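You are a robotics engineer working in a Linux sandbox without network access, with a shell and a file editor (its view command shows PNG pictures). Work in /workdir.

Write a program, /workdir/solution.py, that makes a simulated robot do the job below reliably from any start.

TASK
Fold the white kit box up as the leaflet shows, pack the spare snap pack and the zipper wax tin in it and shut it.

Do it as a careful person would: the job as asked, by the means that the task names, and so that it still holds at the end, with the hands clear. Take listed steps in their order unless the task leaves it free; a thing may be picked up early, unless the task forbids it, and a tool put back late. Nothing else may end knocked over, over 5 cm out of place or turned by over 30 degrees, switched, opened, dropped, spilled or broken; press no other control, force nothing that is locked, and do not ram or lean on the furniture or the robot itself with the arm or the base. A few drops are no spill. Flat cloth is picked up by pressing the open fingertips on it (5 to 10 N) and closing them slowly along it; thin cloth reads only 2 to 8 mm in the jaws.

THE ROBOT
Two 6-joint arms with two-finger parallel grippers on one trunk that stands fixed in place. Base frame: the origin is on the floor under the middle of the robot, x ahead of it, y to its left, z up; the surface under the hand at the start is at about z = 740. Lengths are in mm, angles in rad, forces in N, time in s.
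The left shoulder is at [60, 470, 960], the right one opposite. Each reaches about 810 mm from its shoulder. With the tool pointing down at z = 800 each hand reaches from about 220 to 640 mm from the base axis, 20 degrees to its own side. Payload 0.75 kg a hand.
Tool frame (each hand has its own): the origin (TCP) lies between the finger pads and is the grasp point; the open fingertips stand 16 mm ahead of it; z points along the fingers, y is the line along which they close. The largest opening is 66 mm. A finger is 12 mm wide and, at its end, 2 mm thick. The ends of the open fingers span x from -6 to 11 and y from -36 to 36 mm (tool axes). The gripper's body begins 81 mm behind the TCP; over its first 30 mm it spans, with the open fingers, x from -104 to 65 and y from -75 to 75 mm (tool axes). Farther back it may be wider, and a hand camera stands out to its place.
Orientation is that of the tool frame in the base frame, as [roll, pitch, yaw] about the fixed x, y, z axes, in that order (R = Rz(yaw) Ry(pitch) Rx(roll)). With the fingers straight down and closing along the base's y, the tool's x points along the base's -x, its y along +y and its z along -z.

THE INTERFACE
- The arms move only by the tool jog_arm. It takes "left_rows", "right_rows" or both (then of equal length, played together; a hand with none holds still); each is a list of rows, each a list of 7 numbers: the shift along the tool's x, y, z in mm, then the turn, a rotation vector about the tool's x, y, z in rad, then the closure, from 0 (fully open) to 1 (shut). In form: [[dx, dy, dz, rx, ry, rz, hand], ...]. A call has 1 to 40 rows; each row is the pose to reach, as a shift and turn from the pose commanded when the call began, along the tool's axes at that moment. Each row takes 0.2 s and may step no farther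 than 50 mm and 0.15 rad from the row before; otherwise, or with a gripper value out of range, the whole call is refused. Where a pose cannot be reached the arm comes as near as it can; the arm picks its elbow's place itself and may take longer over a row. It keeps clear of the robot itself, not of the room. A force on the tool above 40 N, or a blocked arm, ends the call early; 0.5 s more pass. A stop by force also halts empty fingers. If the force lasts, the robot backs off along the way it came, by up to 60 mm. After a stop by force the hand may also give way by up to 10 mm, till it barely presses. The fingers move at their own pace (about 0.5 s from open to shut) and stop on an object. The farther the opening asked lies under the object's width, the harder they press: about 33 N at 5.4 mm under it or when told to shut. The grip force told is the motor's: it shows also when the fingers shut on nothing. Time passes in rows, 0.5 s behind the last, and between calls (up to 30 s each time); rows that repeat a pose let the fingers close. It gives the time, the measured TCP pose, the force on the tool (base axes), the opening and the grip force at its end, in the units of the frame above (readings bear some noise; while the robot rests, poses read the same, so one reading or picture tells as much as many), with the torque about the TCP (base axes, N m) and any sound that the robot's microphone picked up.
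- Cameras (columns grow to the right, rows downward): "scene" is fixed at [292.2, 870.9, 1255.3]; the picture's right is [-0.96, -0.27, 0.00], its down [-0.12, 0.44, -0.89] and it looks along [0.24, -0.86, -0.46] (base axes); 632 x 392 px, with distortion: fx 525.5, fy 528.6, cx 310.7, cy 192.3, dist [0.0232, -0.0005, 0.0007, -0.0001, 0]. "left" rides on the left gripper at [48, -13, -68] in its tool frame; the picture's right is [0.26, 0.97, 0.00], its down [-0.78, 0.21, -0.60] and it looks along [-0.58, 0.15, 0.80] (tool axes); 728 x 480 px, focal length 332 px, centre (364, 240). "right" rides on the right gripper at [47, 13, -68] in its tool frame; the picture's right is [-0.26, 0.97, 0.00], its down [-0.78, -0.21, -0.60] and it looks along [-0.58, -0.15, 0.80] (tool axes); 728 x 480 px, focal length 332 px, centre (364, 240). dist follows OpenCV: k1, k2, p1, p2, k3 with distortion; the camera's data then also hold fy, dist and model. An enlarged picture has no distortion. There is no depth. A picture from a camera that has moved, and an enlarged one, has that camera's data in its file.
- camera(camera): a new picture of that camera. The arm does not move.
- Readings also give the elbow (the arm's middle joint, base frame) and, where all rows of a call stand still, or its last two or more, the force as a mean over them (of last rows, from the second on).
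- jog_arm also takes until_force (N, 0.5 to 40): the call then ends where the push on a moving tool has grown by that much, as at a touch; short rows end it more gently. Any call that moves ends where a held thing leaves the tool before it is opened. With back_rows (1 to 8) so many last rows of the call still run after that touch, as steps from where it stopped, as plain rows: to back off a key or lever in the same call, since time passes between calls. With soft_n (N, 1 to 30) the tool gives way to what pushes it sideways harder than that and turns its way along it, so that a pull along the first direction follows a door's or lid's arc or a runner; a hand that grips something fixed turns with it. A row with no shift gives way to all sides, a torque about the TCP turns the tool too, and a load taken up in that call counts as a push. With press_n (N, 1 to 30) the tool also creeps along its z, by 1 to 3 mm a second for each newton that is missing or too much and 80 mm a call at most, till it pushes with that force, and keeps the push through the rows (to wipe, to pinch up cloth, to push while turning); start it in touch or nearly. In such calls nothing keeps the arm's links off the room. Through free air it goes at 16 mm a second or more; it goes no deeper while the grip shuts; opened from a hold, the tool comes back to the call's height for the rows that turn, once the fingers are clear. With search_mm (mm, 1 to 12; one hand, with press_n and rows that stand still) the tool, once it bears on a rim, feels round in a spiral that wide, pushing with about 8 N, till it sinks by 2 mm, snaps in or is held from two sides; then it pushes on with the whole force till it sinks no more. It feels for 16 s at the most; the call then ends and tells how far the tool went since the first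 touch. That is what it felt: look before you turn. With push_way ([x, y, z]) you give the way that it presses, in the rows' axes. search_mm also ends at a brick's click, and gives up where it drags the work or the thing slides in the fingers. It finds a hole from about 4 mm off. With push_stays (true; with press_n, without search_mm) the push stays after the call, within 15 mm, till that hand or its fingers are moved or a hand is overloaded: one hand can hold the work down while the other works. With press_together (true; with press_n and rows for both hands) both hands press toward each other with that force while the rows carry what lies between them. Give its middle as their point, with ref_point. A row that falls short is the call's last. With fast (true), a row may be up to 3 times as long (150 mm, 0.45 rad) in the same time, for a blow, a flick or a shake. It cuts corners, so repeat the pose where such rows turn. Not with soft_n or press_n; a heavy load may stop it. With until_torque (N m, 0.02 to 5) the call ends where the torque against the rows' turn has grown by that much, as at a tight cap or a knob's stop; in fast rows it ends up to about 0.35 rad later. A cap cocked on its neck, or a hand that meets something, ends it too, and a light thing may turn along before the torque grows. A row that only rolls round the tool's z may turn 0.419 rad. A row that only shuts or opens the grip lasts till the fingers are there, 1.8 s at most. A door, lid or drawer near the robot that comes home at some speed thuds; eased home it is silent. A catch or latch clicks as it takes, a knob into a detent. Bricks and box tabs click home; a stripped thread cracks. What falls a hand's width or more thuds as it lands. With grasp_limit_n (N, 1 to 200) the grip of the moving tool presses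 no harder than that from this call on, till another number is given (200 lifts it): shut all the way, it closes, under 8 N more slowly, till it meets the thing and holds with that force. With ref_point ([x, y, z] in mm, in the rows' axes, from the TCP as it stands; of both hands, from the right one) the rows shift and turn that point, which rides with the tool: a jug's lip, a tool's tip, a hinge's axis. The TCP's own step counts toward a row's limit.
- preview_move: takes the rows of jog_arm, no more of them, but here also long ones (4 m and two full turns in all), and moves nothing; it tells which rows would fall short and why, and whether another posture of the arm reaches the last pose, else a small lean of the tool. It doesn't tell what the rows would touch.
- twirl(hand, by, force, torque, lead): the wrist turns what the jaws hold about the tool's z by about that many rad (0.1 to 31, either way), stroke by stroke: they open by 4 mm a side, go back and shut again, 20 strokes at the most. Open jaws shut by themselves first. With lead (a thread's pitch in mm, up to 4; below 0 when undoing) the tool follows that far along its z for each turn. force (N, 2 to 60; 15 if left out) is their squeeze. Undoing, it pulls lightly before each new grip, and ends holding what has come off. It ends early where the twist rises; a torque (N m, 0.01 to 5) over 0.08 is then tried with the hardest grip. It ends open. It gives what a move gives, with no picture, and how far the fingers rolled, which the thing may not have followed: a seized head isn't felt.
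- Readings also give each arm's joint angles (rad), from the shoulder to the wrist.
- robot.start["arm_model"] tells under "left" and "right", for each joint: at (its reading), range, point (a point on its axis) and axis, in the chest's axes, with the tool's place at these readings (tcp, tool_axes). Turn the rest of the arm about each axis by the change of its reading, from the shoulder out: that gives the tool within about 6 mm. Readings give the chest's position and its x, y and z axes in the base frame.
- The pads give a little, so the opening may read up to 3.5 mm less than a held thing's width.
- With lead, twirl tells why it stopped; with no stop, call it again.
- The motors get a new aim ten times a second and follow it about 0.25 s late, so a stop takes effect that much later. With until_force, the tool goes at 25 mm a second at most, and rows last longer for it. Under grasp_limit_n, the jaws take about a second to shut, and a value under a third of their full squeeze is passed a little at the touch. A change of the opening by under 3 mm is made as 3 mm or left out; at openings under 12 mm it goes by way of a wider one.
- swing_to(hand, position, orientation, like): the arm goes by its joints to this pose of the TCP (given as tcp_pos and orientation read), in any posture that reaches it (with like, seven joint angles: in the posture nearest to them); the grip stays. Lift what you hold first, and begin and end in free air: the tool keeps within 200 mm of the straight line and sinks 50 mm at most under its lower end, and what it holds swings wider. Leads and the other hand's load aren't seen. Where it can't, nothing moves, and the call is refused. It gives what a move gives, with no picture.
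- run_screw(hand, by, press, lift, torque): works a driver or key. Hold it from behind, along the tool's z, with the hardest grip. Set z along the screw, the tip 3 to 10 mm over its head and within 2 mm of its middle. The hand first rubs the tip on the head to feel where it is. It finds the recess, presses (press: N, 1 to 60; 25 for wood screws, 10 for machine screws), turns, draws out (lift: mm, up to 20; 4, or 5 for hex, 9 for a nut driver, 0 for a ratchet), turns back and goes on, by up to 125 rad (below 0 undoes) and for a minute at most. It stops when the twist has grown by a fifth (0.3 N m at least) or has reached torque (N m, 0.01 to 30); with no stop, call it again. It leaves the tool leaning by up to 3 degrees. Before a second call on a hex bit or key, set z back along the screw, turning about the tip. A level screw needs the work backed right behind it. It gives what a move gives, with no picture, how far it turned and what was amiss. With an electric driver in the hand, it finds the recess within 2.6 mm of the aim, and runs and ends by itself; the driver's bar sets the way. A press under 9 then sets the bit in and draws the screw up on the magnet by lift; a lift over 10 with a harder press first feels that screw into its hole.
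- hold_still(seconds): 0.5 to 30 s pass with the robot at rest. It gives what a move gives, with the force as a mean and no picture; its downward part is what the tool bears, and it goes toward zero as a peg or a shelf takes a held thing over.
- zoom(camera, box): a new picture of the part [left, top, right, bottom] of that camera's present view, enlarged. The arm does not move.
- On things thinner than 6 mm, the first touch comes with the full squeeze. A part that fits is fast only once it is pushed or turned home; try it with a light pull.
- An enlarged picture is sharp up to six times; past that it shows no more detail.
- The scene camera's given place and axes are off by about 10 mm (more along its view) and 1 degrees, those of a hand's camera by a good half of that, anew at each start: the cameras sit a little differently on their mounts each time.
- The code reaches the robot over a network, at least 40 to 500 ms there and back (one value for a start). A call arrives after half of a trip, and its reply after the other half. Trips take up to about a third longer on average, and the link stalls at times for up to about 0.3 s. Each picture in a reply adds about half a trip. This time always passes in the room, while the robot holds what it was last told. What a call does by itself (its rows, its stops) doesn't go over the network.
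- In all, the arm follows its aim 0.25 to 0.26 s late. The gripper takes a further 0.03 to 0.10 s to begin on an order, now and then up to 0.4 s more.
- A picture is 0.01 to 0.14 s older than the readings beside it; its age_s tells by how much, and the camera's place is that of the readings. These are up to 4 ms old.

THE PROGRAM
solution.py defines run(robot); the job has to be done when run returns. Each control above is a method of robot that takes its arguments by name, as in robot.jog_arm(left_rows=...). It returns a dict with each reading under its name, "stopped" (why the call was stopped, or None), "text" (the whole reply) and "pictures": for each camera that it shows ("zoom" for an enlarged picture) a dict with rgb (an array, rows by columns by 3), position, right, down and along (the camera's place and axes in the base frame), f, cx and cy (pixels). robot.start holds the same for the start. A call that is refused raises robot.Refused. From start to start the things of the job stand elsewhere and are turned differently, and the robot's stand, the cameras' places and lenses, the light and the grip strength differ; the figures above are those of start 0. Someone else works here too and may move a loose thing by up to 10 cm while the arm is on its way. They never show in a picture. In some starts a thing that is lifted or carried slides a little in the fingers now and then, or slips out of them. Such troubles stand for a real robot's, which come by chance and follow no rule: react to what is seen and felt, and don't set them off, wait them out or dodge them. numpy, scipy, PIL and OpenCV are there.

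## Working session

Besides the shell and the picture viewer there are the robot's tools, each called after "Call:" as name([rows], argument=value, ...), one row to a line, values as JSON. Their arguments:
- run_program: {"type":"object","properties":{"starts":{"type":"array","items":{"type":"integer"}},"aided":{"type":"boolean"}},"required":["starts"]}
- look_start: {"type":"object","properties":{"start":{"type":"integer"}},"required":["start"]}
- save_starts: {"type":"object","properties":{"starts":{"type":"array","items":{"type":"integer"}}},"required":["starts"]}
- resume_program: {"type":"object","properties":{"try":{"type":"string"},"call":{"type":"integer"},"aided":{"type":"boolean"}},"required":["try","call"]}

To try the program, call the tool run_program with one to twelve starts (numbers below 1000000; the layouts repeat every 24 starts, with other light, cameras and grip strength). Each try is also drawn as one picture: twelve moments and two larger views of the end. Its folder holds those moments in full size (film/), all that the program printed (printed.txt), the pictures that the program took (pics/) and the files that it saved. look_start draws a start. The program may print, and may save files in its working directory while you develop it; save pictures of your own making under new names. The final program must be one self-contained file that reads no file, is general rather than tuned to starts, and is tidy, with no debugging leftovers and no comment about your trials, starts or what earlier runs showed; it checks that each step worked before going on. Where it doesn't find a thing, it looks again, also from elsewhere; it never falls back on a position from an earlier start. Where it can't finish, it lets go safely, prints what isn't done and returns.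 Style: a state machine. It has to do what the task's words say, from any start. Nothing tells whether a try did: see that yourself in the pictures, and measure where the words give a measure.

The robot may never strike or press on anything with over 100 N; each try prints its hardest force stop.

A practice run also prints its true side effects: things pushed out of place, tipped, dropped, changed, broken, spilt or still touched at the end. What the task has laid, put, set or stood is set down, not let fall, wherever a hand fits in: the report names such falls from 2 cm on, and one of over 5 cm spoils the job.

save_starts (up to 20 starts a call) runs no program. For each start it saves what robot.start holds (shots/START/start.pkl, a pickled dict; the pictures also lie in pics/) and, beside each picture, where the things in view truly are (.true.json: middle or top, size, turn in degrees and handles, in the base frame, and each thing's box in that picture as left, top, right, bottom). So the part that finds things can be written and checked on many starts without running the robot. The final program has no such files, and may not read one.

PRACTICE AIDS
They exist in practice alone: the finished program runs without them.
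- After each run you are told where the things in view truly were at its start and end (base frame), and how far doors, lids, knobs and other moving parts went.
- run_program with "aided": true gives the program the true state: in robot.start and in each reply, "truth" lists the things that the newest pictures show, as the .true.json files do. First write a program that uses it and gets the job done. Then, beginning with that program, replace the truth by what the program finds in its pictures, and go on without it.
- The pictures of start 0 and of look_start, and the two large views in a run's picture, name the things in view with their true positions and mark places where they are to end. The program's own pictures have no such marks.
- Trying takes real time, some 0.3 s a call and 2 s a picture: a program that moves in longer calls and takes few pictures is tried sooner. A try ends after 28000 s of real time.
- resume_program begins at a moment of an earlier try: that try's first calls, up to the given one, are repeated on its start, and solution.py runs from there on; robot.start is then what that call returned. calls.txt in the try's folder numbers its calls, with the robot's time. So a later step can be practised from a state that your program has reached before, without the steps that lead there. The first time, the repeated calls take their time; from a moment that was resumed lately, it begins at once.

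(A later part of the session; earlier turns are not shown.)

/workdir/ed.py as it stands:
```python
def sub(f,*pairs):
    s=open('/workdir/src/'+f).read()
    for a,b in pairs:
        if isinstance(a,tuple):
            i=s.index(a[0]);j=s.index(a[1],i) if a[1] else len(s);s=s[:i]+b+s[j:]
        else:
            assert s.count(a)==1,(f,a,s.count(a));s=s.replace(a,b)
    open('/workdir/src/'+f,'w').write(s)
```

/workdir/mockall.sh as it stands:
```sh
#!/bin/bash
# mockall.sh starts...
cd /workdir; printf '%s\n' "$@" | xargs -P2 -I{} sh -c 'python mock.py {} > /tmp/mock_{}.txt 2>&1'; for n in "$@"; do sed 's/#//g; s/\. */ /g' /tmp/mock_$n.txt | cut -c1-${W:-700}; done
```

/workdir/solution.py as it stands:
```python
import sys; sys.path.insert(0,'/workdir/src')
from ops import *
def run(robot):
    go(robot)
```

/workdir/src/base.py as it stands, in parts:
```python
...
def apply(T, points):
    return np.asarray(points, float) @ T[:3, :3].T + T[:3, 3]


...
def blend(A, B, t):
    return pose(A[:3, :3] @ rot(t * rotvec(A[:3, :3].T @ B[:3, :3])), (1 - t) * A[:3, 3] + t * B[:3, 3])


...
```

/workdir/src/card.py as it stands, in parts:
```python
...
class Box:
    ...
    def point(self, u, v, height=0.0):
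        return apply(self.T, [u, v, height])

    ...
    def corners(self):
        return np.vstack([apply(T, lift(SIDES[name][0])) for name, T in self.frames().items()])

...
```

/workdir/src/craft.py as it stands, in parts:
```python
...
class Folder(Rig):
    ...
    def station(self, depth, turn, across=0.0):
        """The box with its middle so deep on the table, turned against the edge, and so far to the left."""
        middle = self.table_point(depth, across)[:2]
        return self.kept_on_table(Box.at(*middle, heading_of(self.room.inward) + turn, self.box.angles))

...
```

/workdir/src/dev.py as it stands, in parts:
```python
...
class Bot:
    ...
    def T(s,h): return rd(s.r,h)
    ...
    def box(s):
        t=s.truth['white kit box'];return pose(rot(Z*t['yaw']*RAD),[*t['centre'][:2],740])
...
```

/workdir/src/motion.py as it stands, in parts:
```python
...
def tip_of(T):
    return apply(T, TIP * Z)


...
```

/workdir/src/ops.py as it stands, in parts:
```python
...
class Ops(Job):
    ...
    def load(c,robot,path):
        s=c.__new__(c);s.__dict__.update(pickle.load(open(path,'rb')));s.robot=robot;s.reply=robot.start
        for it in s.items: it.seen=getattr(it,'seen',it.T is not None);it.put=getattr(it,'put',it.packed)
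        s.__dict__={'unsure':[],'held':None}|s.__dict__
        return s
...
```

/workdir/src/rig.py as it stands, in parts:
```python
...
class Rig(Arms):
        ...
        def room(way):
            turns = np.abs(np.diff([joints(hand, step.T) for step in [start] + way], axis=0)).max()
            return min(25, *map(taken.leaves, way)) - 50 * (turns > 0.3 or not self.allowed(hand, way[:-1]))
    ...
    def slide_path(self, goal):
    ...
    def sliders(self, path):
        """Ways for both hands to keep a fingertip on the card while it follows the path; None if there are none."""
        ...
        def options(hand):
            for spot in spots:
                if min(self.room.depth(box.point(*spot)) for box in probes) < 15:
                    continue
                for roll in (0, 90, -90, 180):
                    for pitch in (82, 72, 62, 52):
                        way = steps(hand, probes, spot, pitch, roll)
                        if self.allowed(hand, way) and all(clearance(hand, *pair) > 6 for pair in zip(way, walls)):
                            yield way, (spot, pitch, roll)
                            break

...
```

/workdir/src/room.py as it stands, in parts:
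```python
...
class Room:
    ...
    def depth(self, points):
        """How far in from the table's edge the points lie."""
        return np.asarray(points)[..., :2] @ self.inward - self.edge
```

```bash
cd /workdir; cat > t28.py <<'EOF'
import sys;sys.path.insert(0,'src')
from ops import *
class R: start={}
for run,st in (('061_start40',38),('061_start28',35)):
    s=Ops.load(R,f'runs/{run}/state_{st}.pkl')
    print(run,s.box.T[:2,3],s.box.yaw,'items',[it.T[:2,3] for it in s.items])
    goal=s.station(52,-90,50)
    path=s.slide_path(goal);path.append(Box(blend(path[-2].T,path[-1].T,1.3),goal.angles));n=len(path)
    while not (ways:=s.sliders(path)): path=path[:max(2,len(path)*2//3)]
    print(n,len(path))
    for k,b in enumerate(path):
        print(k,b.T[:2,3],round(b.yaw),*[(tip_of(ways[h][k].T)[:2].round().tolist(),round(s.room.depth(tip_of(ways[h][k].T)))) for h in HANDS],'edge/back',round(s.room.depth(b.corners()).min()),round(s.room.depth(b.corners()).max()))
    for h in HANDS: print(h,apply(inv(s.box.T),tip_of(ways[h][0].T)),round(math.asin(-ways[h][0].T[2,2])/RAD))
EOF
python t28.py; sed -n 14,22p runs/061_start28/log.txt | cut -c1-200
```

```text
061_start40 [420.8 148.3] 149.60511254343922 items [array([ 526.2, -241.1]), array([ 432.7, -318.1])]
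16 16
0 [420.8 148.3] 150 ([525.0, 86.0], 268) ([281.0, 127.0], 24) edge/back -58 337
1 [409.7 144.4] 158 ([521.0, 97.0], 265) ([275.0, 102.0], 18) edge/back -48 320
2 [398.2 139.6] 167 ([515.0, 109.0], 258) ([271.0, 77.0], 15) edge/back -34 300
3 [386.4 133.8] 175 ([506.0, 120.0], 249) ([270.0, 52.0], 14) edge/back -17 277
4 [374.6 127.1] -176 ([494.0, 130.0], 237) ([272.0, 28.0], 16) edge/back -29 265
5 [362.8 119.3] -167 ([480.0, 139.0], 223) ([276.0, 6.0], 20) edge/back -53 281
6 [351.3 110.5] -159 ([464.0, 147.0], 207) ([283.0, -15.0], 27) edge/back -73 295
7 [340.1 100.8] -150 ([445.0, 152.0], 188) ([291.0, -34.0], 35) edge/back -90 305
8 [329.4  90.2] -142 ([425.0, 156.0], 168) ([301.0, -51.0], 46) edge/back -105 310
9 [320.6  80.6] -133 ([404.0, 159.0], 147) ([314.0, -64.0], 58) edge/back -123 322
10 [316.4  75.3] -125 ([387.0, 164.0], 130) ([332.0, -69.0], 76) edge/back -134 337
11 [309.7  69.5] -116 ([365.0, 167.0], 108) ([346.0, -71.0], 91) edge/back -144 344
12 [302.9  63.3] -107 ([342.0, 166.0], 85) ([360.0, -71.0], 104) edge/back -150 344
13 [302.7  56.7] -99 ([325.0, 164.0], 68) ([380.0, -68.0], 124) edge/back -144 344
14 [308.4  50. ] -90 ([314.0, 158.0], 57) ([403.0, -63.0], 147) edge/back -131 343
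15 [310.1  48. ] -88 ([310.0, 156.0], 53) ([410.0, -60.0], 154) edge/back -132 347
left [-121.5    1.2    5.3] 72
right [109.9  89.7   3.4] 72
061_start28 [413.5 112.7] 135.9415114429124 items [array([ 570.9, -362.5]), array([ 341.4, -248.7])]
18 18
0 [413.5 112.7] 136 ([497.0, 35.0], 236) ([306.0, 95.0], 44) edge/back -97 334
1 [406.1 113.8] 144 ([500.0, 49.0], 239) ([303.0, 80.0], 42) edge/back -88 321
2 [398.1 114.2] 153 ([501.0, 64.0], 239) ([303.0, 66.0], 41) edge/back -78 307
3 [389.6 113.7] 161 ([499.0, 78.0], 237) ([303.0, 51.0], 42) edge/back -65 293
4 [380.9 112.3] 169 ([495.0, 93.0], 233) ([306.0, 38.0], 44) edge/back -47 275
5 [372. 110.] 178 ([487.0, 107.0], 226) ([310.0, 25.0], 49) edge/back -33 254
6 [363.  106.7] -174 ([478.0, 121.0], 216) ([315.0, 13.0], 54) edge/back -49 254
7 [354.1 102.5] -166 ([466.0, 133.0], 204) ([322.0, 2.0], 60) edge/back -69 273
8 [345.5  97.3] -157 ([452.0, 143.0], 190) ([329.0, -7.0], 68) edge/back -85 289
9 [337.3  91.3] -149 ([436.0, 152.0], 174) ([337.0, -15.0], 76) edge/back -99 300
10 [329.5  84.4] -141 ([419.0, 159.0], 157) ([346.0, -22.0], 85) edge/back -110 308
11 [324.8  79.9] -132 ([403.0, 166.0], 141) ([358.0, -23.0], 97) edge/back -125 324
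12 [320.7  74.7] -124 ([386.0, 171.0], 124) ([370.0, -23.0], 109) edge/back -136 338
13 [312.8  69.1] -115 ([364.0, 174.0], 101) ([376.0, -21.0], 116) edge/back -146 342
14 [306.6  63. ] -107 ([342.0, 174.0], 80) ([384.0, -18.0], 123) edge/back -151 342
15 [306.7  56.6] -99 ([326.0, 171.0], 64) ([396.0, -13.0], 135) edge/back -145 342
16 [313.1  50. ] -90 ([316.0, 166.0], 54) ([412.0, -6.0], 151) edge/back -131 342
17 [315.  48.] -88 ([313.0, 164.0], 51) ([417.0, -4.0], 156) edge/back -132 347
left [-114.    -2.5    2.8] 82
right [64.8 87.6  3.9] 82
look #71 t=127  est:  fit 0.13 moved [0. 0. 0.] tilt 0 true-est [ 20.   44.8 -14.9]
look #76 t=127  est:  fit 0.95 moved [0.3 0.6 0. ] tilt 0 true-est [-1.2  1.2  0.3]
    items [ 7. -5.] [-0.  4.]
#slide [313.1  50. ] -90
    confirm 359 0.95 [-0.7 -0.4 -0.2]
look #91 t=153  est:  fit 0.94 moved [ 4.5 13.1 -4.6] tilt 0 true-est [-0.3  1.4  0. ]
    items [3. 4.] [-0.  4.]
#slide [313.1  50. ] -90
    confirm 323 0.98 [ 0.  -0.1 -0.1]
```

```bash
cd /workdir; python - <<'EOF'
from ed import sub
sub('rig.py',('if min(self.room.depth(box.point(*spot)) for box in probes) < 15:','if min(self.room.depth(box.point(*spot)) for box in path) < 30:'))
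EOF
W=2000 ./mockall.sh $(seq 0 13) $(seq 15 23) | grep -o "WARN[^]]*\]\|END.*\|In state[^.]*" | cut -c1-110
```

```text
END done 0 ok 339 calls 782 s; cpu 9
END done 1 ok 340 calls 790 s; cpu 15
END done 2 ok 348 calls 797 s; cpu 16
END done 3 ok 342 calls 810 s; cpu 15
END done 4 ok 351 calls 823 s; cpu 16
END done 5 ok 343 calls 791 s; cpu 16
END done 6 ok 352 calls 833 s; cpu 19
END done 7 ok 341 calls 806 s; cpu 17
WARN call 308 {'right back': 1} ['fetch', 'fetch', 'approach', 'travel', 'move']
END done 8 ok 350 calls 808 s; cpu 16
END done 9 ok 340 calls 798 s; cpu 15
WARN call 315 {'right back': 15} ['fetch', 'fetch', 'approach', 'travel', 'move']
END done 10 ok 357 calls 818 s; cpu 12
END done 11 ok 338 calls 776 s; cpu 15
WARN call 138 {'right stand': 1} ['ears', 'fold_ear', 'approach', 'place', 'move']
END done 12 ok 349 calls 817 s; cpu 18
END done 13 ok 347 calls 808 s; cpu 17
END done 15 ok 341 calls 799 s; cpu 15
END done 16 ok 350 calls 816 s; cpu 18
END done 17 ok 340 calls 802 s; cpu 12
WARN call 317 {'right back': 23} ['fetch', 'fetch', 'approach', 'travel', 'move']
END done 18 ok 359 calls 825 s; cpu 13
WARN call 130 {'right stand': 1} ['ears', 'fold_ear', 'approach', 'place', 'move']
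END done 19 ok 341 calls 796 s; cpu 18
END done 20 ok 340 calls 785 s; cpu 15
WARN call 308 {'right back': 1} ['fetch', 'fetch', 'approach', 'travel', 'move']
END done 21 ok 350 calls 818 s; cpu 14
END done 22 ok 340 calls 792 s; cpu 17
END done 23 ok 349 calls 814 s; cpu 17
```

Call:
run_program(starts=[35,40,42,44,25,36,37,46,47,33], aided=true)

```text
start 35: the program ran to its end; ended at 1231 s after 678 calls; force stops 4, the hardest at 40 N; side effects: none; picture: runs/062_start35/film.png
truly, at the start (base frame, mm): white kit box middle [400.0, 32.0, 741.0], turned -29.0 degrees; spare snap pack middle [554.0, -212.0, 749.0], turned -9.0 degrees; white kit box inside top [401.0, 34.0, 743.0], turned -29.0 degrees; zipper wax tin middle [381.0, -226.0, 749.0], turned -29.0 degrees; white kit box left side middle [300.0, 88.0, 741.0], turned to -0.0 degrees (shut 90.0, open 0.0); white kit box left back ear middle [346.0, 169.0, 741.0], turned to 0.0 degrees (shut 90.0, open 0.0); white kit box back wall middle [446.0, 114.0, 741.0], turned to -0.0 degrees (shut 90.0, open 0.0); white kit box left front ear middle [255.0, 8.0, 741.0], turned to -0.0 degrees (shut 90.0, open 0.0); white kit box front wall middle [354.0, -50.0, 741.0], turned to -0.0 degrees (shut 90.0, open 0.0); white kit box right front ear middle [454.0, -104.0, 741.0], turned to -0.0 degrees (shut 90.0, open 0.0); white kit box inner wall middle [323.0, -103.0, 741.0], turned to -0.0 degrees (shut 90.0, open 0.0); white kit box wall top middle [338.0, -77.0, 741.0], turned to -0.0 degrees (shut 90.0, open 0.0); white kit box left lid wing middle [402.0, 245.0, 741.0], turned to 0.0 degrees (shut 90.0, open 0.0); white kit box right side middle [499.0, -24.0, 741.0],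 turned to 0.0 degrees (shut 90.0, open 0.0); white kit box lid middle [490.0, 192.0, 741.0], turned to 0.0 degrees (shut 90.0, open 0.0); white kit box right back ear middle [545.0, 57.0, 741.0], turned to 0.0 degrees (shut 90.0, open 0.0)
truly, at the end (base frame, mm): white kit box middle [417.0, -18.0, 741.0], turned 7.0 degrees; spare snap pack middle [384.0, -25.0, 752.0], turned 8.0 degrees; white kit box inside top [417.0, -17.0, 743.0], turned 7.0 degrees; zipper wax tin middle [467.0, -25.0, 752.0], turned -26.0 degrees; white kit box lid flap middle [411.0, 33.0, 922.0], turned to 14.2 degrees (shut 90.0, open 0.0); white kit box lid middle [407.0, 63.0, 844.0], turned to 55.7 degrees (shut 90.0, open 0.0); white kit box left lid wing middle [331.0, 33.0, 840.0], turned to 96.9 degrees (shut 90.0, open 0.0); white kit box wall top middle [425.0, -81.0, 797.0], turned to 89.8 degrees (shut 90.0, open 0.0); white kit box left front ear middle [368.0, -88.0, 769.0], turned to 89.6 degrees (shut 90.0, open 0.0); white kit box right lid wing middle [491.0, 53.0, 840.0], turned to 92.2 degrees (shut 90.0, open 0.0); white kit box front wall middle [425.0, -85.0, 769.0], turned to 89.5 degrees (shut 90.0, open 0.0); white kit box inner wall middle [425.0, -78.0, 769.0], turned to 89.5 degrees (shut 90.0, open 0.0); white kit box back wall middle [407.0, 65.0, 763.0], turned to 51.9 degrees (shut 90.0, open 0.0); white kit box left back ear middle [353.0, 36.0, 769.0], turned to 93.3 degrees (shut 90.0, open 0.0); white kit box left side middle [332.0, -29.0, 769.0], turned to 90.1 degrees (shut 90.0, open 0.0); white kit box right back ear middle [467.0, 49.0, 769.0], turned to 94.6 degrees (shut 90.0, open 0.0)
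truly, parts that move: white kit box left side turns from 90 (shut) to 0 (open) degrees: -0 at the start, -0 to 152.8 on the way, 90.1 at the end; white kit box left back ear turns from 90 (shut) to 0 (open) degrees: 0 at the start, -51.4 to 158.1 on the way, 93.3 at the end; white kit box back wall turns from 90 (shut) to 0 (open) degrees: -0 at the start, -3.9 to 90.5 on the way, 51.9 at the end; white kit box left front ear turns from 90 (shut) to 0 (open) degrees: -0 at the start, -51.5 to 158.1 on the way, 89.6 at the end; white kit box front wall turns from 90 (shut) to 0 (open) degrees: -0 at the start, -0.5 to 90.5 on the way, 89.5 at the end; white kit box right front ear turns from 90 (shut) to 0 (open) degrees: -0 at the start, -25.9 to 161.2 on the way, 89.6 at the end; white kit box inner wall turns from 90 (shut) to 0 (open) degrees: -0 at the start, -0 to 100.2 on the way, 89.5 at the end; white kit box wall top turns from 90 (shut) to 0 (open) degrees: -0 at the start, -0 to 97.7 on the way, 89.8 at the end

start 40: the program ran to its end; ended at 1098 s after 605 calls; force stops 0; side effects: wj kit box lid is still touched; picture: runs/062_start40/film.png
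truly, at the start (base frame, mm): white kit box middle [424.0, 148.0, 741.0], turned 150.0 degrees; spare snap pack middle [529.0, -242.0, 749.0], turned 49.0 degrees; white kit box inside top [423.0, 147.0, 743.0], turned 150.0 degrees; zipper wax tin middle [436.0, -319.0, 749.0], turned 28.0 degrees; white kit box right back ear middle [279.0, 126.0, 741.0], turned to 0.0 degrees (shut 90.0, open 0.0); white kit box right side middle [326.0, 206.0, 741.0], turned to -0.0 degrees (shut 90.0, open 0.0); white kit box back wall middle [377.0, 67.0, 741.0], turned to 0.0 degrees (shut 90.0, open 0.0); white kit box right lid wing middle [242.0, 39.0, 741.0], turned to 0.0 degrees (shut 90.0, open 0.0); white kit box right front ear middle [372.0, 285.0, 741.0], turned to -0.0 degrees (shut 90.0, open 0.0); white kit box lid middle [332.0, -10.0, 741.0], turned to 0.0 degrees (shut 90.0, open 0.0); white kit box front wall middle [472.0, 229.0, 741.0], turned to -0.0 degrees (shut 90.0, open 0.0); white kit box lid flap middle [289.0, -83.0, 741.0], turned to -0.0 degrees (shut 90.0, open 0.0); white kit box left lid wing middle [419.0, -64.0, 741.0], turned to 0.0 degrees (shut 90.0, open 0.0); white kit box wall top middle [487.0, 256.0, 741.0], turned to -0.0 degrees (shut 90.0, open 0.0); white kit box left back ear middle [476.0, 11.0, 741.0], turned to 0.0 degrees (shut 90.0, open 0.0); white kit box left side middle [523.0, 90.0, 741.0], turned to -0.0 degrees (shut 90.0, open 0.0)
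truly, at the end (base frame, mm): white kit box middle [353.0, 30.0, 741.0], turned 11.0 degrees; white kit box lid middle [350.0, 43.0, 818.0], turned to 73.6 degrees (shut 90.0, open 0.0); white kit box lid flap middle [365.0, -33.0, 829.0], turned to 48.6 degrees (shut 90.0, open 0.0); white kit box wall top middle [365.0, -32.0, 797.0], turned to 90.4 degrees (shut 90.0, open 0.0); white kit box right lid wing middle [431.0, 49.0, 800.0], turned to 93.7 degrees (shut 90.0, open 0.0); white kit box left lid wing middle [274.0, 18.0, 800.0], turned to 98.5 degrees (shut 90.0, open 0.0); white kit box back wall middle [339.0, 98.0, 769.0], turned to 85.8 degrees (shut 90.0, open 0.0); white kit box front wall middle [365.0, -35.0, 769.0], turned to 89.5 degrees (shut 90.0, open 0.0); white kit box right back ear middle [397.0, 104.0, 769.0], turned to 89.5 degrees (shut 90.0, open 0.0); white kit box right side middle [438.0, 47.0, 769.0], turned to 89.5 degrees (shut 90.0, open 0.0); white kit box left back ear middle [284.0, 82.0, 769.0], turned to 89.5 degrees (shut 90.0, open 0.0); white kit box left side middle [268.0, 14.0, 769.0], turned to 90.0 degrees (shut 90.0, open 0.0); kit box leaflet middle [711.0, 257.0, 873.0], turned -88.0 degrees
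truly, parts that move: white kit box right back ear turns from 90 (shut) to 0 (open) degrees: 0 at the start, -29.1 to 162.5 on the way, 89.5 at the end; white kit box right side turns from 90 (shut) to 0 (open) degrees: -0 at the start, -0 to 147.3 on the way, 89.5 at the end; white kit box back wall turns from 90 (shut) to 0 (open) degrees: 0 at the start, -4.1 to 90.7 on the way, 85.8 at the end; white kit box right lid wing turns from 90 (shut) to 0 (open) degrees: 0 at the start, 0 to 160.6 on the way, 93.7 at the end; white kit box right front ear turns from 90 (shut) to 0 (open) degrees: -0 at the start, -29.2 to 158 on the way, 89.6 at the end; white kit box lid turns from 90 (shut) to 0 (open) degrees: 0 at the start, -0.1 to 85.3 on the way, 73.6 at the end; white kit box front wall turns from 90 (shut) to 0 (open) degrees: -0 at the start, -0.5 to 90.5 on the way, 89.5 at the end; white kit box lid flap turns from 90 (shut) to 0 (open) degrees: -0 at the start, -0 to 111.3 on the way, 48.6 at the end

start 42: the program ran to its end; ended at 1135 s after 529 calls; force stops 0; side effects: none; picture: runs/062_start42/film.png
truly, at the start (base frame, mm): white kit box middle [465.0, 27.0, 741.0], turned 9.0 degrees; spare snap pack middle [661.0, -192.0, 749.0], turned 100.0 degrees; white kit box inside top [464.0, 29.0, 743.0], turned 9.0 degrees; zipper wax tin middle [526.0, -216.0, 749.0], turned 169.0 degrees; white kit box left back ear middle [338.0, 101.0, 741.0], turned to 0.0 degrees (shut 90.0, open 0.0); white kit box left side middle [352.0, 9.0, 741.0], turned to 0.0 degrees (shut 90.0, open 0.0); white kit box left lid wing middle [335.0, 195.0, 741.0], turned to 0.0 degrees (shut 90.0, open 0.0); white kit box back wall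 middle [450.0, 120.0, 741.0], turned to -0.0 degrees (shut 90.0, open 0.0); white kit box lid middle [437.0, 208.0, 741.0], turned to 0.0 degrees (shut 90.0, open 0.0); white kit box left front ear middle [366.0, -82.0, 741.0], turned to -0.0 degrees (shut 90.0, open 0.0); white kit box front wall middle [479.0, -66.0, 741.0], turned to -0.0 degrees (shut 90.0, open 0.0); white kit box lid flap middle [424.0, 291.0, 741.0], turned to 0.0 degrees (shut 90.0, open 0.0); white kit box right back ear middle [563.0, 136.0, 741.0], turned to 0.0 degrees (shut 90.0, open 0.0); white kit box right lid wing middle [537.0, 227.0, 741.0], turned to 0.0 degrees (shut 90.0, open 0.0); white kit box wall top middle [484.0, -97.0, 741.0], turned to -0.0 degrees (shut 90.0, open 0.0); white kit box right side middle [577.0, 44.0, 741.0], turned to 0.0 degrees (shut 90.0, open 0.0)
truly, at the end (base frame, mm): white kit box middle [440.0, -68.0, 742.0], turned 21.0 degrees; spare snap pack middle [623.0, -111.0, 749.0], turned 100.0 degrees; white kit box inside top [439.0, -67.0, 743.0], turned 21.0 degrees; zipper wax tin middle [401.0, -78.0, 752.0], turned -170.0 degrees; white kit box lid flap middle [367.0, 121.0, 878.0], turned to 53.4 degrees (shut 90.0, open 0.0); white kit box lid middle [384.0, 78.0, 816.0], turned to -0.2 degrees (shut 90.0, open 0.0); white kit box left lid wing middle [313.0, 39.0, 833.0], turned to 95.7 degrees (shut 90.0, open 0.0); white kit box right lid wing middle [461.0, 96.0, 833.0], turned to 98.9 degrees (shut 90.0, open 0.0); white kit box left front ear middle [409.0, -148.0, 769.0], turned to 89.6 degrees (shut 90.0, open 0.0); white kit box wall top middle [463.0, -127.0, 797.0], turned to 89.3 degrees (shut 90.0, open 0.0); white kit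 box left side middle [359.0, -99.0, 769.0], turned to 89.5 degrees (shut 90.0, open 0.0); white kit box front wall middle [464.0, -131.0, 769.0], turned to 89.5 degrees (shut 90.0, open 0.0); white kit box inner wall middle [461.0, -124.0, 769.0], turned to 89.9 degrees (shut 90.0, open 0.0); white kit box left back ear middle [364.0, -31.0, 769.0], turned to 91.8 degrees (shut 90.0, open 0.0); white kit box right front ear middle [516.0, -107.0, 769.0], turned to 89.6 degrees (shut 90.0, open 0.0); white kit box back wall middle [408.0, 14.0, 759.0], turned to 39.7 degrees (shut 90.0, open 0.0)
truly, parts that move: white kit box left back ear turns from 90 (shut) to 0 (open) degrees: 0 at the start, -31.9 to 159.7 on the way, 91.8 at the end; white kit box left side turns from 90 (shut) to 0 (open) degrees: 0 at the start, 0 to 147.9 on the way, 89.5 at the end; white kit box left lid wing turns from 90 (shut) to 0 (open) degrees: 0 at the start, 0 to 162.4 on the way, 95.7 at the end; white kit box back wall turns from 90 (shut) to 0 (open) degrees: -0 at the start, -3.5 to 89.5 on the way, 39.7 at the end; white kit box lid turns from 90 (shut) to 0 (open) degrees: 0 at the start, -0.2 to 9.9 on the way, -0.2 at the end; white kit box left front ear turns from 90 (shut) to 0 (open) degrees: -0 at the start, -31.9 to 162.1 on the way, 89.6 at the end; white kit box front wall turns from 90 (shut) to 0 (open) degrees: -0 at the start, -0.1 to 89.7 on the way, 89.5 at the end; white kit box lid flap turns from 90 (shut) to 0 (open) degrees: 0 at the start, 0 to 98.3 on the way, 53.4 at the end

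start 44: the program ran to its end; ended at 1123 s after 553 calls; force stops 0; side effects: none; picture: runs/062_start44/film.png
truly, at the start (base frame, mm): white kit box middle [463.0, 6.0, 741.0], turned 1.0 degrees; spare snap pack middle [494.0, -266.0, 749.0], turned 61.0 degrees; white kit box inside top [463.0, 8.0, 743.0], turned 1.0 degrees; zipper wax tin middle [401.0, -258.0, 749.0], turned 152.0 degrees; white kit box left back ear middle [347.0, 97.0, 741.0], turned to 0.0 degrees (shut 90.0, open 0.0); white kit box left side middle [349.0, 4.0, 741.0], turned to 0.0 degrees (shut 90.0, open 0.0); white kit box left lid wing middle [357.0, 190.0, 741.0], turned to 0.0 degrees (shut 90.0, open 0.0); white kit box back wall middle [461.0, 100.0, 741.0], turned to -0.0 degrees (shut 90.0, open 0.0); white kit box lid middle [460.0, 189.0, 741.0], turned to 0.0 degrees (shut 90.0, open 0.0); white kit box left front ear middle [351.0, -89.0, 741.0], turned to -0.0 degrees (shut 90.0, open 0.0); white kit box inner wall middle [466.0, -150.0, 741.0], turned to -0.0 degrees (shut 90.0, open 0.0); white kit box wall top middle [465.0, -119.0, 741.0], turned to -0.0 degrees (shut 90.0, open 0.0); white kit box front wall middle [465.0, -88.0, 741.0], turned to -0.0 degrees (shut 90.0, open 0.0); white kit box lid flap middle [458.0, 274.0, 741.0], turned to 0.0 degrees (shut 90.0, open 0.0); white kit box right back ear middle [575.0, 100.0, 741.0], turned to 0.0 degrees (shut 90.0, open 0.0); white kit box right side middle [577.0, 8.0, 741.0], turned to 0.0 degrees (shut 90.0, open 0.0)
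truly, at the end (base frame, mm): white kit box middle [429.0, -55.0, 741.0], turned 19.0 degrees; white kit box wall top middle [450.0, -115.0, 797.0], turned to 89.5 degrees (shut 90.0, open 0.0); white kit box left side middle [347.0, -83.0, 769.0], turned to 90.4 degrees (shut 90.0, open 0.0); white kit box left lid wing middle [353.0, -76.0, 773.0], turned to 98.2 degrees (shut 90.0, open 0.0); white kit box front wall middle [451.0, -118.0, 769.0], turned to 89.5 degrees (shut 90.0, open 0.0); white kit box inner wall middle [449.0, -111.0, 769.0], turned to 89.8 degrees (shut 90.0, open 0.0); white kit box lid flap middle [447.0, -107.0, 767.0], turned to 84.8 degrees (shut 90.0, open 0.0); white kit box lid middle [427.0, -48.0, 793.0], turned to 94.9 degrees (shut 90.0, open 0.0); white kit box right front ear middle [504.0, -96.0, 769.0], turned to 89.6 degrees (shut 90.0, open 0.0); white kit box back wall middle [407.0, 9.0, 769.0], turned to 87.9 degrees (shut 90.0, open 0.0); white kit box right back ear middle [462.0, 24.0, 769.0], turned to 89.8 degrees (shut 90.0, open 0.0); white kit box right lid wing middle [504.0, -23.0, 773.0], turned to 92.9 degrees (shut 90.0, open 0.0); white kit box right side middle [511.0, -26.0, 769.0], turned to 89.8 degrees (shut 90.0, open 0.0)
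truly, parts that move: white kit box left back ear turns from 90 (shut) to 0 (open) degrees: 0 at the start, -51.5 to 159.8 on the way, 89.5 at the end; white kit box left side turns from 90 (shut) to 0 (open) degrees: 0 at the start, 0 to 152.9 on the way, 90.4 at the end; white kit box left lid wing turns from 90 (shut) to 0 (open) degrees: 0 at the start, 0 to 168 on the way, 98.2 at the end; white kit box back wall turns from 90 (shut) to 0 (open) degrees: -0 at the start, -3.3 to 90.5 on the way, 87.9 at the end; white kit box lid turns from 90 (shut) to 0 (open) degrees: 0 at the start, -0.2 to 95.2 on the way, 94.9 at the end; white kit box left front ear turns from 90 (shut) to 0 (open) degrees: -0 at the start, -51.6 to 158.9 on the way, 89.6 at the end; white kit box inner wall turns from 90 (shut) to 0 (open) degrees: -0 at the start, -0 to 103.3 on the way, 89.8 at the end; white kit box wall top turns from 90 (shut) to 0 (open) degrees: -0 at the start, -0 to 97.5 on the way, 89.5 at the end

start 25: the program ran to its end; ended at 1045 s after 595 calls; force stops 0; side effects: wj kit box lid is still touched; picture: runs/062_start25/film.png
truly, at the start (base frame, mm): white kit box middle [422.0, -42.0, 741.0], turned -14.0 degrees; spare snap pack middle [433.0, -338.0, 749.0], turned -40.0 degrees; white kit box inside top [422.0, -40.0, 743.0], turned -14.0 degrees; zipper wax tin middle [318.0, -262.0, 749.0], turned 31.0 degrees; white kit box left side middle [311.0, -14.0, 741.0], turned to 0.0 degrees (shut 90.0, open 0.0); white kit box left back ear middle [333.0, 76.0, 741.0], turned to 0.0 degrees (shut 90.0, open 0.0); white kit box back wall middle [444.0, 50.0, 741.0], turned to -0.0 degrees (shut 90.0, open 0.0); white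 kit box left front ear middle [288.0, -104.0, 741.0], turned to -0.0 degrees (shut 90.0, open 0.0); white kit box left lid wing middle [368.0, 164.0, 741.0], turned to 0.0 degrees (shut 90.0, open 0.0); white kit box front wall middle [399.0, -133.0, 741.0], turned to -0.0 degrees (shut 90.0, open 0.0); white kit box lid middle [466.0, 136.0, 741.0], turned to 0.0 degrees (shut 90.0, open 0.0); white kit box wall top middle [391.0, -163.0, 741.0], turned to -0.0 degrees (shut 90.0, open 0.0); white kit box right side middle [532.0, -69.0, 741.0], turned to 0.0 degrees (shut 90.0, open 0.0); white kit box right back ear middle [555.0, 20.0, 741.0], turned to 0.0 degrees (shut 90.0, open 0.0); white kit box inner wall middle [384.0, -193.0, 741.0], turned to -0.0 degrees (shut 90.0, open 0.0); white kit box right lid wing middle [566.0, 114.0, 741.0], turned to 0.0 degrees (shut 90.0, open 0.0)
truly, at the end (base frame, mm): white kit box middle [338.0, 41.0, 741.0], turned 19.0 degrees; spare snap pack middle [303.0, 27.0, 752.0], turned 19.0 degrees; white kit box lid middle [334.0, 53.0, 818.0], turned to 73.8 degrees (shut 90.0, open 0.0); white kit box lid flap middle [359.0, -20.0, 827.0], turned to 52.3 degrees (shut 90.0, open 0.0); white kit box wall top middle [359.0, -19.0, 796.0], turned to 90.5 degrees (shut 90.0, open 0.0); white kit box right lid wing middle [412.0, 70.0, 800.0], turned to 96.9 degrees (shut 90.0, open 0.0); white kit box left lid wing middle [262.0, 17.0, 800.0], turned to 96.9 degrees (shut 90.0, open 0.0); white kit box front wall middle [360.0, -23.0, 769.0], turned to 89.5 degrees (shut 90.0, open 0.0); white kit box back wall middle [316.0, 105.0, 769.0], turned to 85.8 degrees (shut 90.0, open 0.0); white kit box right side middle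 [420.0, 69.0, 769.0], turned to 89.4 degrees (shut 90.0, open 0.0); white kit box right back ear middle [371.0, 119.0, 769.0], turned to 89.5 degrees (shut 90.0, open 0.0); white kit box left back ear middle [263.0, 82.0, 769.0], turned to 90.0 degrees (shut 90.0, open 0.0); white kit box left side middle [256.0, 12.0, 769.0], turned to 90.2 degrees (shut 90.0, open 0.0); kit box leaflet middle [706.0, 169.0, 873.0], turned -85.0 degrees
truly, parts that move: white kit box left side turns from 90 (shut) to 0 (open) degrees: 0 at the start, 0 to 153.8 on the way, 90.2 at the end; white kit box left back ear turns from 90 (shut) to 0 (open) degrees: 0 at the start, -54.7 to 159.1 on the way, 90 at the end; white kit box back wall turns from 90 (shut) to 0 (open) degrees: -0 at the start, -2.7 to 90.6 on the way, 85.8 at the end; white kit box left front ear turns from 90 (shut) to 0 (open) degrees: -0 at the start, -54.8 to 157.3 on the way, 89.6 at the end; white kit box left lid wing turns from 90 (shut) to 0 (open) degrees: 0 at the start, 0 to 165.7 on the way, 96.9 at the end; white kit box front wall turns from 90 (shut) to 0 (open) degrees: -0 at the start, -0.5 to 90.4 on the way, 89.5 at the end; white kit box lid turns from 90 (shut) to 0 (open) degrees: 0 at the start, -0.2 to 82 on the way, 73.8 at the end; white kit box wall top turns from 90 (shut) to 0 (open) degrees: -0 at the start, -0 to 98 on the way, 90.5 at the end

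start 36: the program ran to its end; ended at 1050 s after 536 calls; force stops 0; side effects: none; picture: runs/062_start36/film.png
truly, at the start (base frame, mm): white kit box middle [410.0, 29.0, 741.0], turned 11.0 degrees; spare snap pack middle [527.0, -258.0, 749.0], turned -147.0 degrees; white kit box inside top [410.0, 31.0, 743.0], turned 11.0 degrees; zipper wax tin middle [430.0, -288.0, 749.0], turned -105.0 degrees; white kit box left side middle [298.0, 7.0, 741.0], turned to -0.0 degrees (shut 90.0, open 0.0); white kit box left back ear middle [280.0, 98.0, 741.0], turned to 0.0 degrees (shut 90.0, open 0.0); white kit box back wall middle [391.0, 122.0, 741.0], turned to -0.0 degrees (shut 90.0, open 0.0); white kit box left front ear middle [316.0, -84.0, 741.0], turned to -0.0 degrees (shut 90.0, open 0.0); white kit box front wall middle [429.0, -63.0, 741.0], turned to -0.0 degrees (shut 90.0, open 0.0); white kit box left lid wing middle [273.0, 192.0, 741.0], turned to 0.0 degrees (shut 90.0, open 0.0); white kit box lid middle [374.0, 209.0, 741.0], turned to 0.0 degrees (shut 90.0, open 0.0); white kit box wall top middle [435.0, -93.0, 741.0], turned to -0.0 degrees (shut 90.0, open 0.0); white kit box right side middle [522.0, 52.0, 741.0], turned to 0.0 degrees (shut 90.0, open 0.0); white kit box right back ear middle [503.0, 143.0, 741.0], turned to 0.0 degrees (shut 90.0, open 0.0); white kit box inner wall middle [441.0, -123.0, 741.0], turned to -0.0 degrees (shut 90.0, open 0.0); white kit box right front ear middle [540.0, -39.0, 741.0], turned to -0.0 degrees (shut 90.0, open 0.0)
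truly, at the end (base frame, mm): white kit box middle [379.0, -47.0, 741.0], turned 20.0 degrees; white kit box wall top middle [401.0, -107.0, 797.0], turned to 89.9 degrees (shut 90.0, open 0.0); white kit box front wall middle [402.0, -110.0, 769.0], turned to 89.5 degrees (shut 90.0, open 0.0); white kit box inner wall middle [399.0, -104.0, 769.0], turned to 89.4 degrees (shut 90.0, open 0.0); white kit box lid flap middle [398.0, -99.0, 767.0], turned to 84.6 degrees (shut 90.0, open 0.0); white kit box left side middle [298.0, -77.0, 769.0], turned to 89.8 degrees (shut 90.0, open 0.0); white kit box left lid wing middle [303.0, -69.0, 773.0], turned to 98.6 degrees (shut 90.0, open 0.0); white kit box lid middle [377.0, -41.0, 793.0], turned to 95.1 degrees (shut 90.0, open 0.0); white kit box back wall middle [356.0, 16.0, 769.0], turned to 87.9 degrees (shut 90.0, open 0.0); white kit box right back ear middle [412.0, 32.0, 769.0], turned to 89.5 degrees (shut 90.0, open 0.0); white kit box right lid wing middle [453.0, -15.0, 773.0], turned to 94.6 degrees (shut 90.0, open 0.0); white kit box right side middle [461.0, -18.0, 769.0], turned to 89.8 degrees (shut 90.0, open 0.0); blue window panel middle [385.0, 565.0, 753.0], turned -90.0 degrees; kit box leaflet middle [722.0, 205.0, 873.0], turned -89.0 degrees
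truly, parts that move: white kit box left side turns from 90 (shut) to 0 (open) degrees: -0 at the start, -0 to 148.1 on the way, 89.8 at the end; white kit box left back ear turns from 90 (shut) to 0 (open) degrees: 0 at the start, -32.9 to 159.6 on the way, 89.5 at the end; white kit box back wall turns from 90 (shut) to 0 (open) degrees: -0 at the start, -5.2 to 90.5 on the way, 87.9 at the end; white kit box left front ear turns from 90 (shut) to 0 (open) degrees: -0 at the start, -32.9 to 134 on the way, 89.6 at the end; white kit box front wall turns from 90 (shut) to 0 (open) degrees: -0 at the start, -0.6 to 90.5 on the way, 89.5 at the end; white kit box left lid wing turns from 90 (shut) to 0 (open) degrees: 0 at the start, 0 to 168.6 on the way, 98.6 at the end; white kit box lid turns from 90 (shut) to 0 (open) degrees: 0 at the start, -0.3 to 95.2 on the way, 95.1 at the end; white kit box wall top turns from 90 (shut) to 0 (open) degrees: -0 at the start, -0.2 to 97.2 on the way, 89.9 at the end

start 37: the program ran to its end; ended at 995 s after 563 calls; force stops 0; side effects: none; picture: runs/062_start37/film.png
truly, at the start (base frame, mm): white kit box middle [435.0, -34.0, 741.0], turned 34.0 degrees; spare snap pack middle [550.0, -249.0, 749.0], turned 149.0 degrees; white kit box inside top [434.0, -33.0, 743.0], turned 34.0 degrees; zipper wax tin middle [443.0, -270.0, 749.0], turned 52.0 degrees; white kit box left front ear middle [391.0, -175.0, 741.0], turned to -0.0 degrees (shut 90.0, open 0.0); white kit box inner wall middle [521.0, -164.0, 741.0], turned to -0.0 degrees (shut 90.0, open 0.0); white kit box left side middle [340.0, -98.0, 741.0], turned to 0.0 degrees (shut 90.0, open 0.0); white kit box wall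 top middle [504.0, -139.0, 741.0], turned to -0.0 degrees (shut 90.0, open 0.0); white kit box front wall middle [487.0, -113.0, 741.0], turned to -0.0 degrees (shut 90.0, open 0.0); white kit box left lid wing middle [246.0, 64.0, 741.0], turned to 0.0 degrees (shut 90.0, open 0.0); white kit box left back ear middle [289.0, -20.0, 741.0], turned to 0.0 degrees (shut 90.0, open 0.0); white kit box lid middle [333.0, 118.0, 741.0], turned to -0.0 degrees (shut 90.0, open 0.0); white kit box back wall middle [383.0, 44.0, 741.0], turned to -0.0 degrees (shut 90.0, open 0.0); white kit box lid flap middle [287.0, 189.0, 741.0], turned to 0.0 degrees (shut 90.0, open 0.0); white kit box right lid wing middle [417.0, 177.0, 741.0], turned to 0.0 degrees (shut 90.0, open 0.0); white kit box right back ear middle [478.0, 106.0, 741.0], turned to 0.0 degrees (shut 90.0, open 0.0)
truly, at the end (base frame, mm): white kit box middle [388.0, -59.0, 741.0], turned 21.0 degrees; white kit box wall top middle [411.0, -118.0, 797.0], turned to 90.0 degrees (shut 90.0, open 0.0); white kit box left front ear middle [357.0, -138.0, 769.0], turned to 89.6 degrees (shut 90.0, open 0.0); white kit box left lid wing middle [312.0, -83.0, 774.0], turned to 96.5 degrees (shut 90.0, open 0.0); white kit box front wall middle [412.0, -121.0, 769.0], turned to 89.5 degrees (shut 90.0, open 0.0); white kit box left side middle [307.0, -90.0, 769.0], turned to 90.1 degrees (shut 90.0, open 0.0); white kit box inner wall middle [409.0, -115.0, 769.0], turned to 89.2 degrees (shut 90.0, open 0.0); white kit box lid flap middle [408.0, -110.0, 770.0], turned to 86.0 degrees (shut 90.0, open 0.0); white kit box lid middle [386.0, -52.0, 795.0], turned to 93.8 degrees (shut 90.0, open 0.0); white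 kit box right front ear middle [464.0, -98.0, 769.0], turned to 89.6 degrees (shut 90.0, open 0.0); white kit box back wall middle [364.0, 4.0, 769.0], turned to 87.8 degrees (shut 90.0, open 0.0); white kit box right back ear middle [419.0, 21.0, 769.0], turned to 89.5 degrees (shut 90.0, open 0.0); white kit box right lid wing middle [461.0, -26.0, 774.0], turned to 96.2 degrees (shut 90.0, open 0.0); white kit box right side middle [469.0, -28.0, 769.0], turned to 89.7 degrees (shut 90.0, open 0.0); blue window panel middle [385.0, 565.0, 753.0], turned -90.0 degrees; kit box leaflet middle [728.0, 196.0, 873.0], turned -90.0 degrees
truly, parts that move: white kit box left front ear turns from 90 (shut) to 0 (open) degrees: -0 at the start, -51.2 to 154.2 on the way, 89.6 at the end; white kit box inner wall turns from 90 (shut) to 0 (open) degrees: -0 at the start, -0 to 104.9 on the way, 89.2 at the end; white kit box left side turns from 90 (shut) to 0 (open) degrees: 0 at the start, 0 to 152.7 on the way, 90.1 at the end; white kit box wall top turns from 90 (shut) to 0 (open) degrees: -0 at the start, -0 to 97.7 on the way, 90 at the end; white kit box front wall turns from 90 (shut) to 0 (open) degrees: -0 at the start, -0.2 to 90.5 on the way, 89.5 at the end; white kit box left lid wing turns from 90 (shut) to 0 (open) degrees: 0 at the start, 0 to 164.7 on the way, 96.5 at the end; white kit box left back ear turns from 90 (shut) to 0 (open) degrees: 0 at the start, -51.1 to 160 on the way, 89.5 at the end; white kit box lid turns from 90 (shut) to 0 (open) degrees: -0 at the start, -0.1 to 93.8 on the way, 93.8 at the end

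start 46: the program ran to its end; ended at 1208 s after 616 calls; force stops 0; side effects: wj kit box lid is still touched; picture: runs/062_start46/film.png
truly, at the start (base frame, mm): white kit box middle [370.0, -21.0, 741.0], turned -6.0 degrees; spare snap pack middle [547.0, -222.0, 749.0], turned -143.0 degrees; white kit box inside top [371.0, -20.0, 743.0], turned -6.0 degrees; zipper wax tin middle [456.0, -292.0, 749.0], turned 74.0 degrees; white kit box back wall middle [380.0, 72.0, 741.0], turned to -0.0 degrees (shut 90.0, open 0.0); white kit box left back ear middle [267.0, 83.0, 741.0], turned to 0.0 degrees (shut 90.0, open 0.0); white kit box left side middle [257.0, -9.0, 741.0], turned to -0.0 degrees (shut 90.0, open 0.0); white kit box lid middle [390.0, 161.0, 741.0], turned to -0.0 degrees (shut 90.0, open 0.0); white kit box right back ear middle [494.0, 59.0, 741.0], turned to 0.0 degrees (shut 90.0, open 0.0); white kit box right side middle [484.0, -34.0, 741.0], turned to 0.0 degrees (shut 90.0, open 0.0); white kit box front wall middle [360.0, -115.0, 741.0], turned to -0.0 degrees (shut 90.0, open 0.0); white kit box left lid wing middle [288.0, 175.0, 741.0], turned to 0.0 degrees (shut 90.0, open 0.0); white kit box left front ear middle [247.0, -101.0, 741.0], turned to -0.0 degrees (shut 90.0, open 0.0); white kit box wall top middle [357.0, -146.0, 741.0], turned to -0.0 degrees (shut 90.0, open 0.0); white kit box right lid wing middle [492.0, 153.0, 741.0], turned to 0.0 degrees (shut 90.0, open 0.0); white kit box right front ear middle [474.0, -126.0, 741.0], turned to -0.0 degrees (shut 90.0, open 0.0)
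truly, at the end (base frame, mm): white kit box middle [361.0, 41.0, 741.0], turned 8.0 degrees; white kit box lid middle [359.0, 53.0, 819.0], turned to 72.4 degrees (shut 90.0, open 0.0); white kit box lid flap middle [369.0, -21.0, 826.0], turned to 60.0 degrees (shut 90.0, open 0.0); white kit box wall top middle [369.0, -22.0, 797.0], turned to 88.0 degrees (shut 90.0, open 0.0); white kit box right lid wing middle [439.0, 54.0, 801.0], turned to 96.7 degrees (shut 90.0, open 0.0); white kit box front wall middle [370.0, -25.0, 769.0], turned to 89.5 degrees (shut 90.0, open 0.0); white kit box left lid wing middle [282.0, 33.0, 801.0], turned to 97.2 degrees (shut 90.0, open 0.0); white kit box back wall middle [351.0, 109.0, 769.0], turned to 86.4 degrees (shut 90.0, open 0.0); white kit box right side middle [447.0, 53.0, 769.0], turned to 89.4 degrees (shut 90.0, open 0.0); white kit box left front ear middle [313.0, -30.0, 769.0], turned to 89.6 degrees (shut 90.0, open 0.0); white kit box left side middle [275.0, 29.0, 769.0], turned to 90.1 degrees (shut 90.0, open 0.0); kit box leaflet middle [716.0, 294.0, 873.0], turned -88.0 degrees
truly, parts that move: white kit box back wall turns from 90 (shut) to 0 (open) degrees: -0 at the start, -8.3 to 90.5 on the way, 86.4 at the end; white kit box left back ear turns from 90 (shut) to 0 (open) degrees: 0 at the start, -59.1 to 162.6 on the way, 89.7 at the end; white kit box left side turns from 90 (shut) to 0 (open) degrees: -0 at the start, -0 to 155.1 on the way, 90.1 at the end; white kit box lid turns from 90 (shut) to 0 (open) degrees: -0 at the start, -0.1 to 82.2 on the way, 72.4 at the end; white kit box right back ear turns from 90 (shut) to 0 (open) degrees: 0 at the start, -39.9 to 157.5 on the way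, 89.6 at the end; white kit box right side turns from 90 (shut) to 0 (open) degrees: 0 at the start, 0 to 149.8 on the way, 89.4 at the end; white kit box front wall turns from 90 (shut) to 0 (open) degrees: -0 at the start, -0 to 90.4 on the way, 89.5 at the end; white kit box left lid wing turns from 90 (shut) to 0 (open) degrees: 0 at the start, 0 to 166.2 on the way, 97.2 at the end

start 47: the program ran to its end; ended at 1357 s after 761 calls; force stops 4, the hardest at 40 N; side effects: wj kit box flap is still touched; picture: runs/062_start47/film.png
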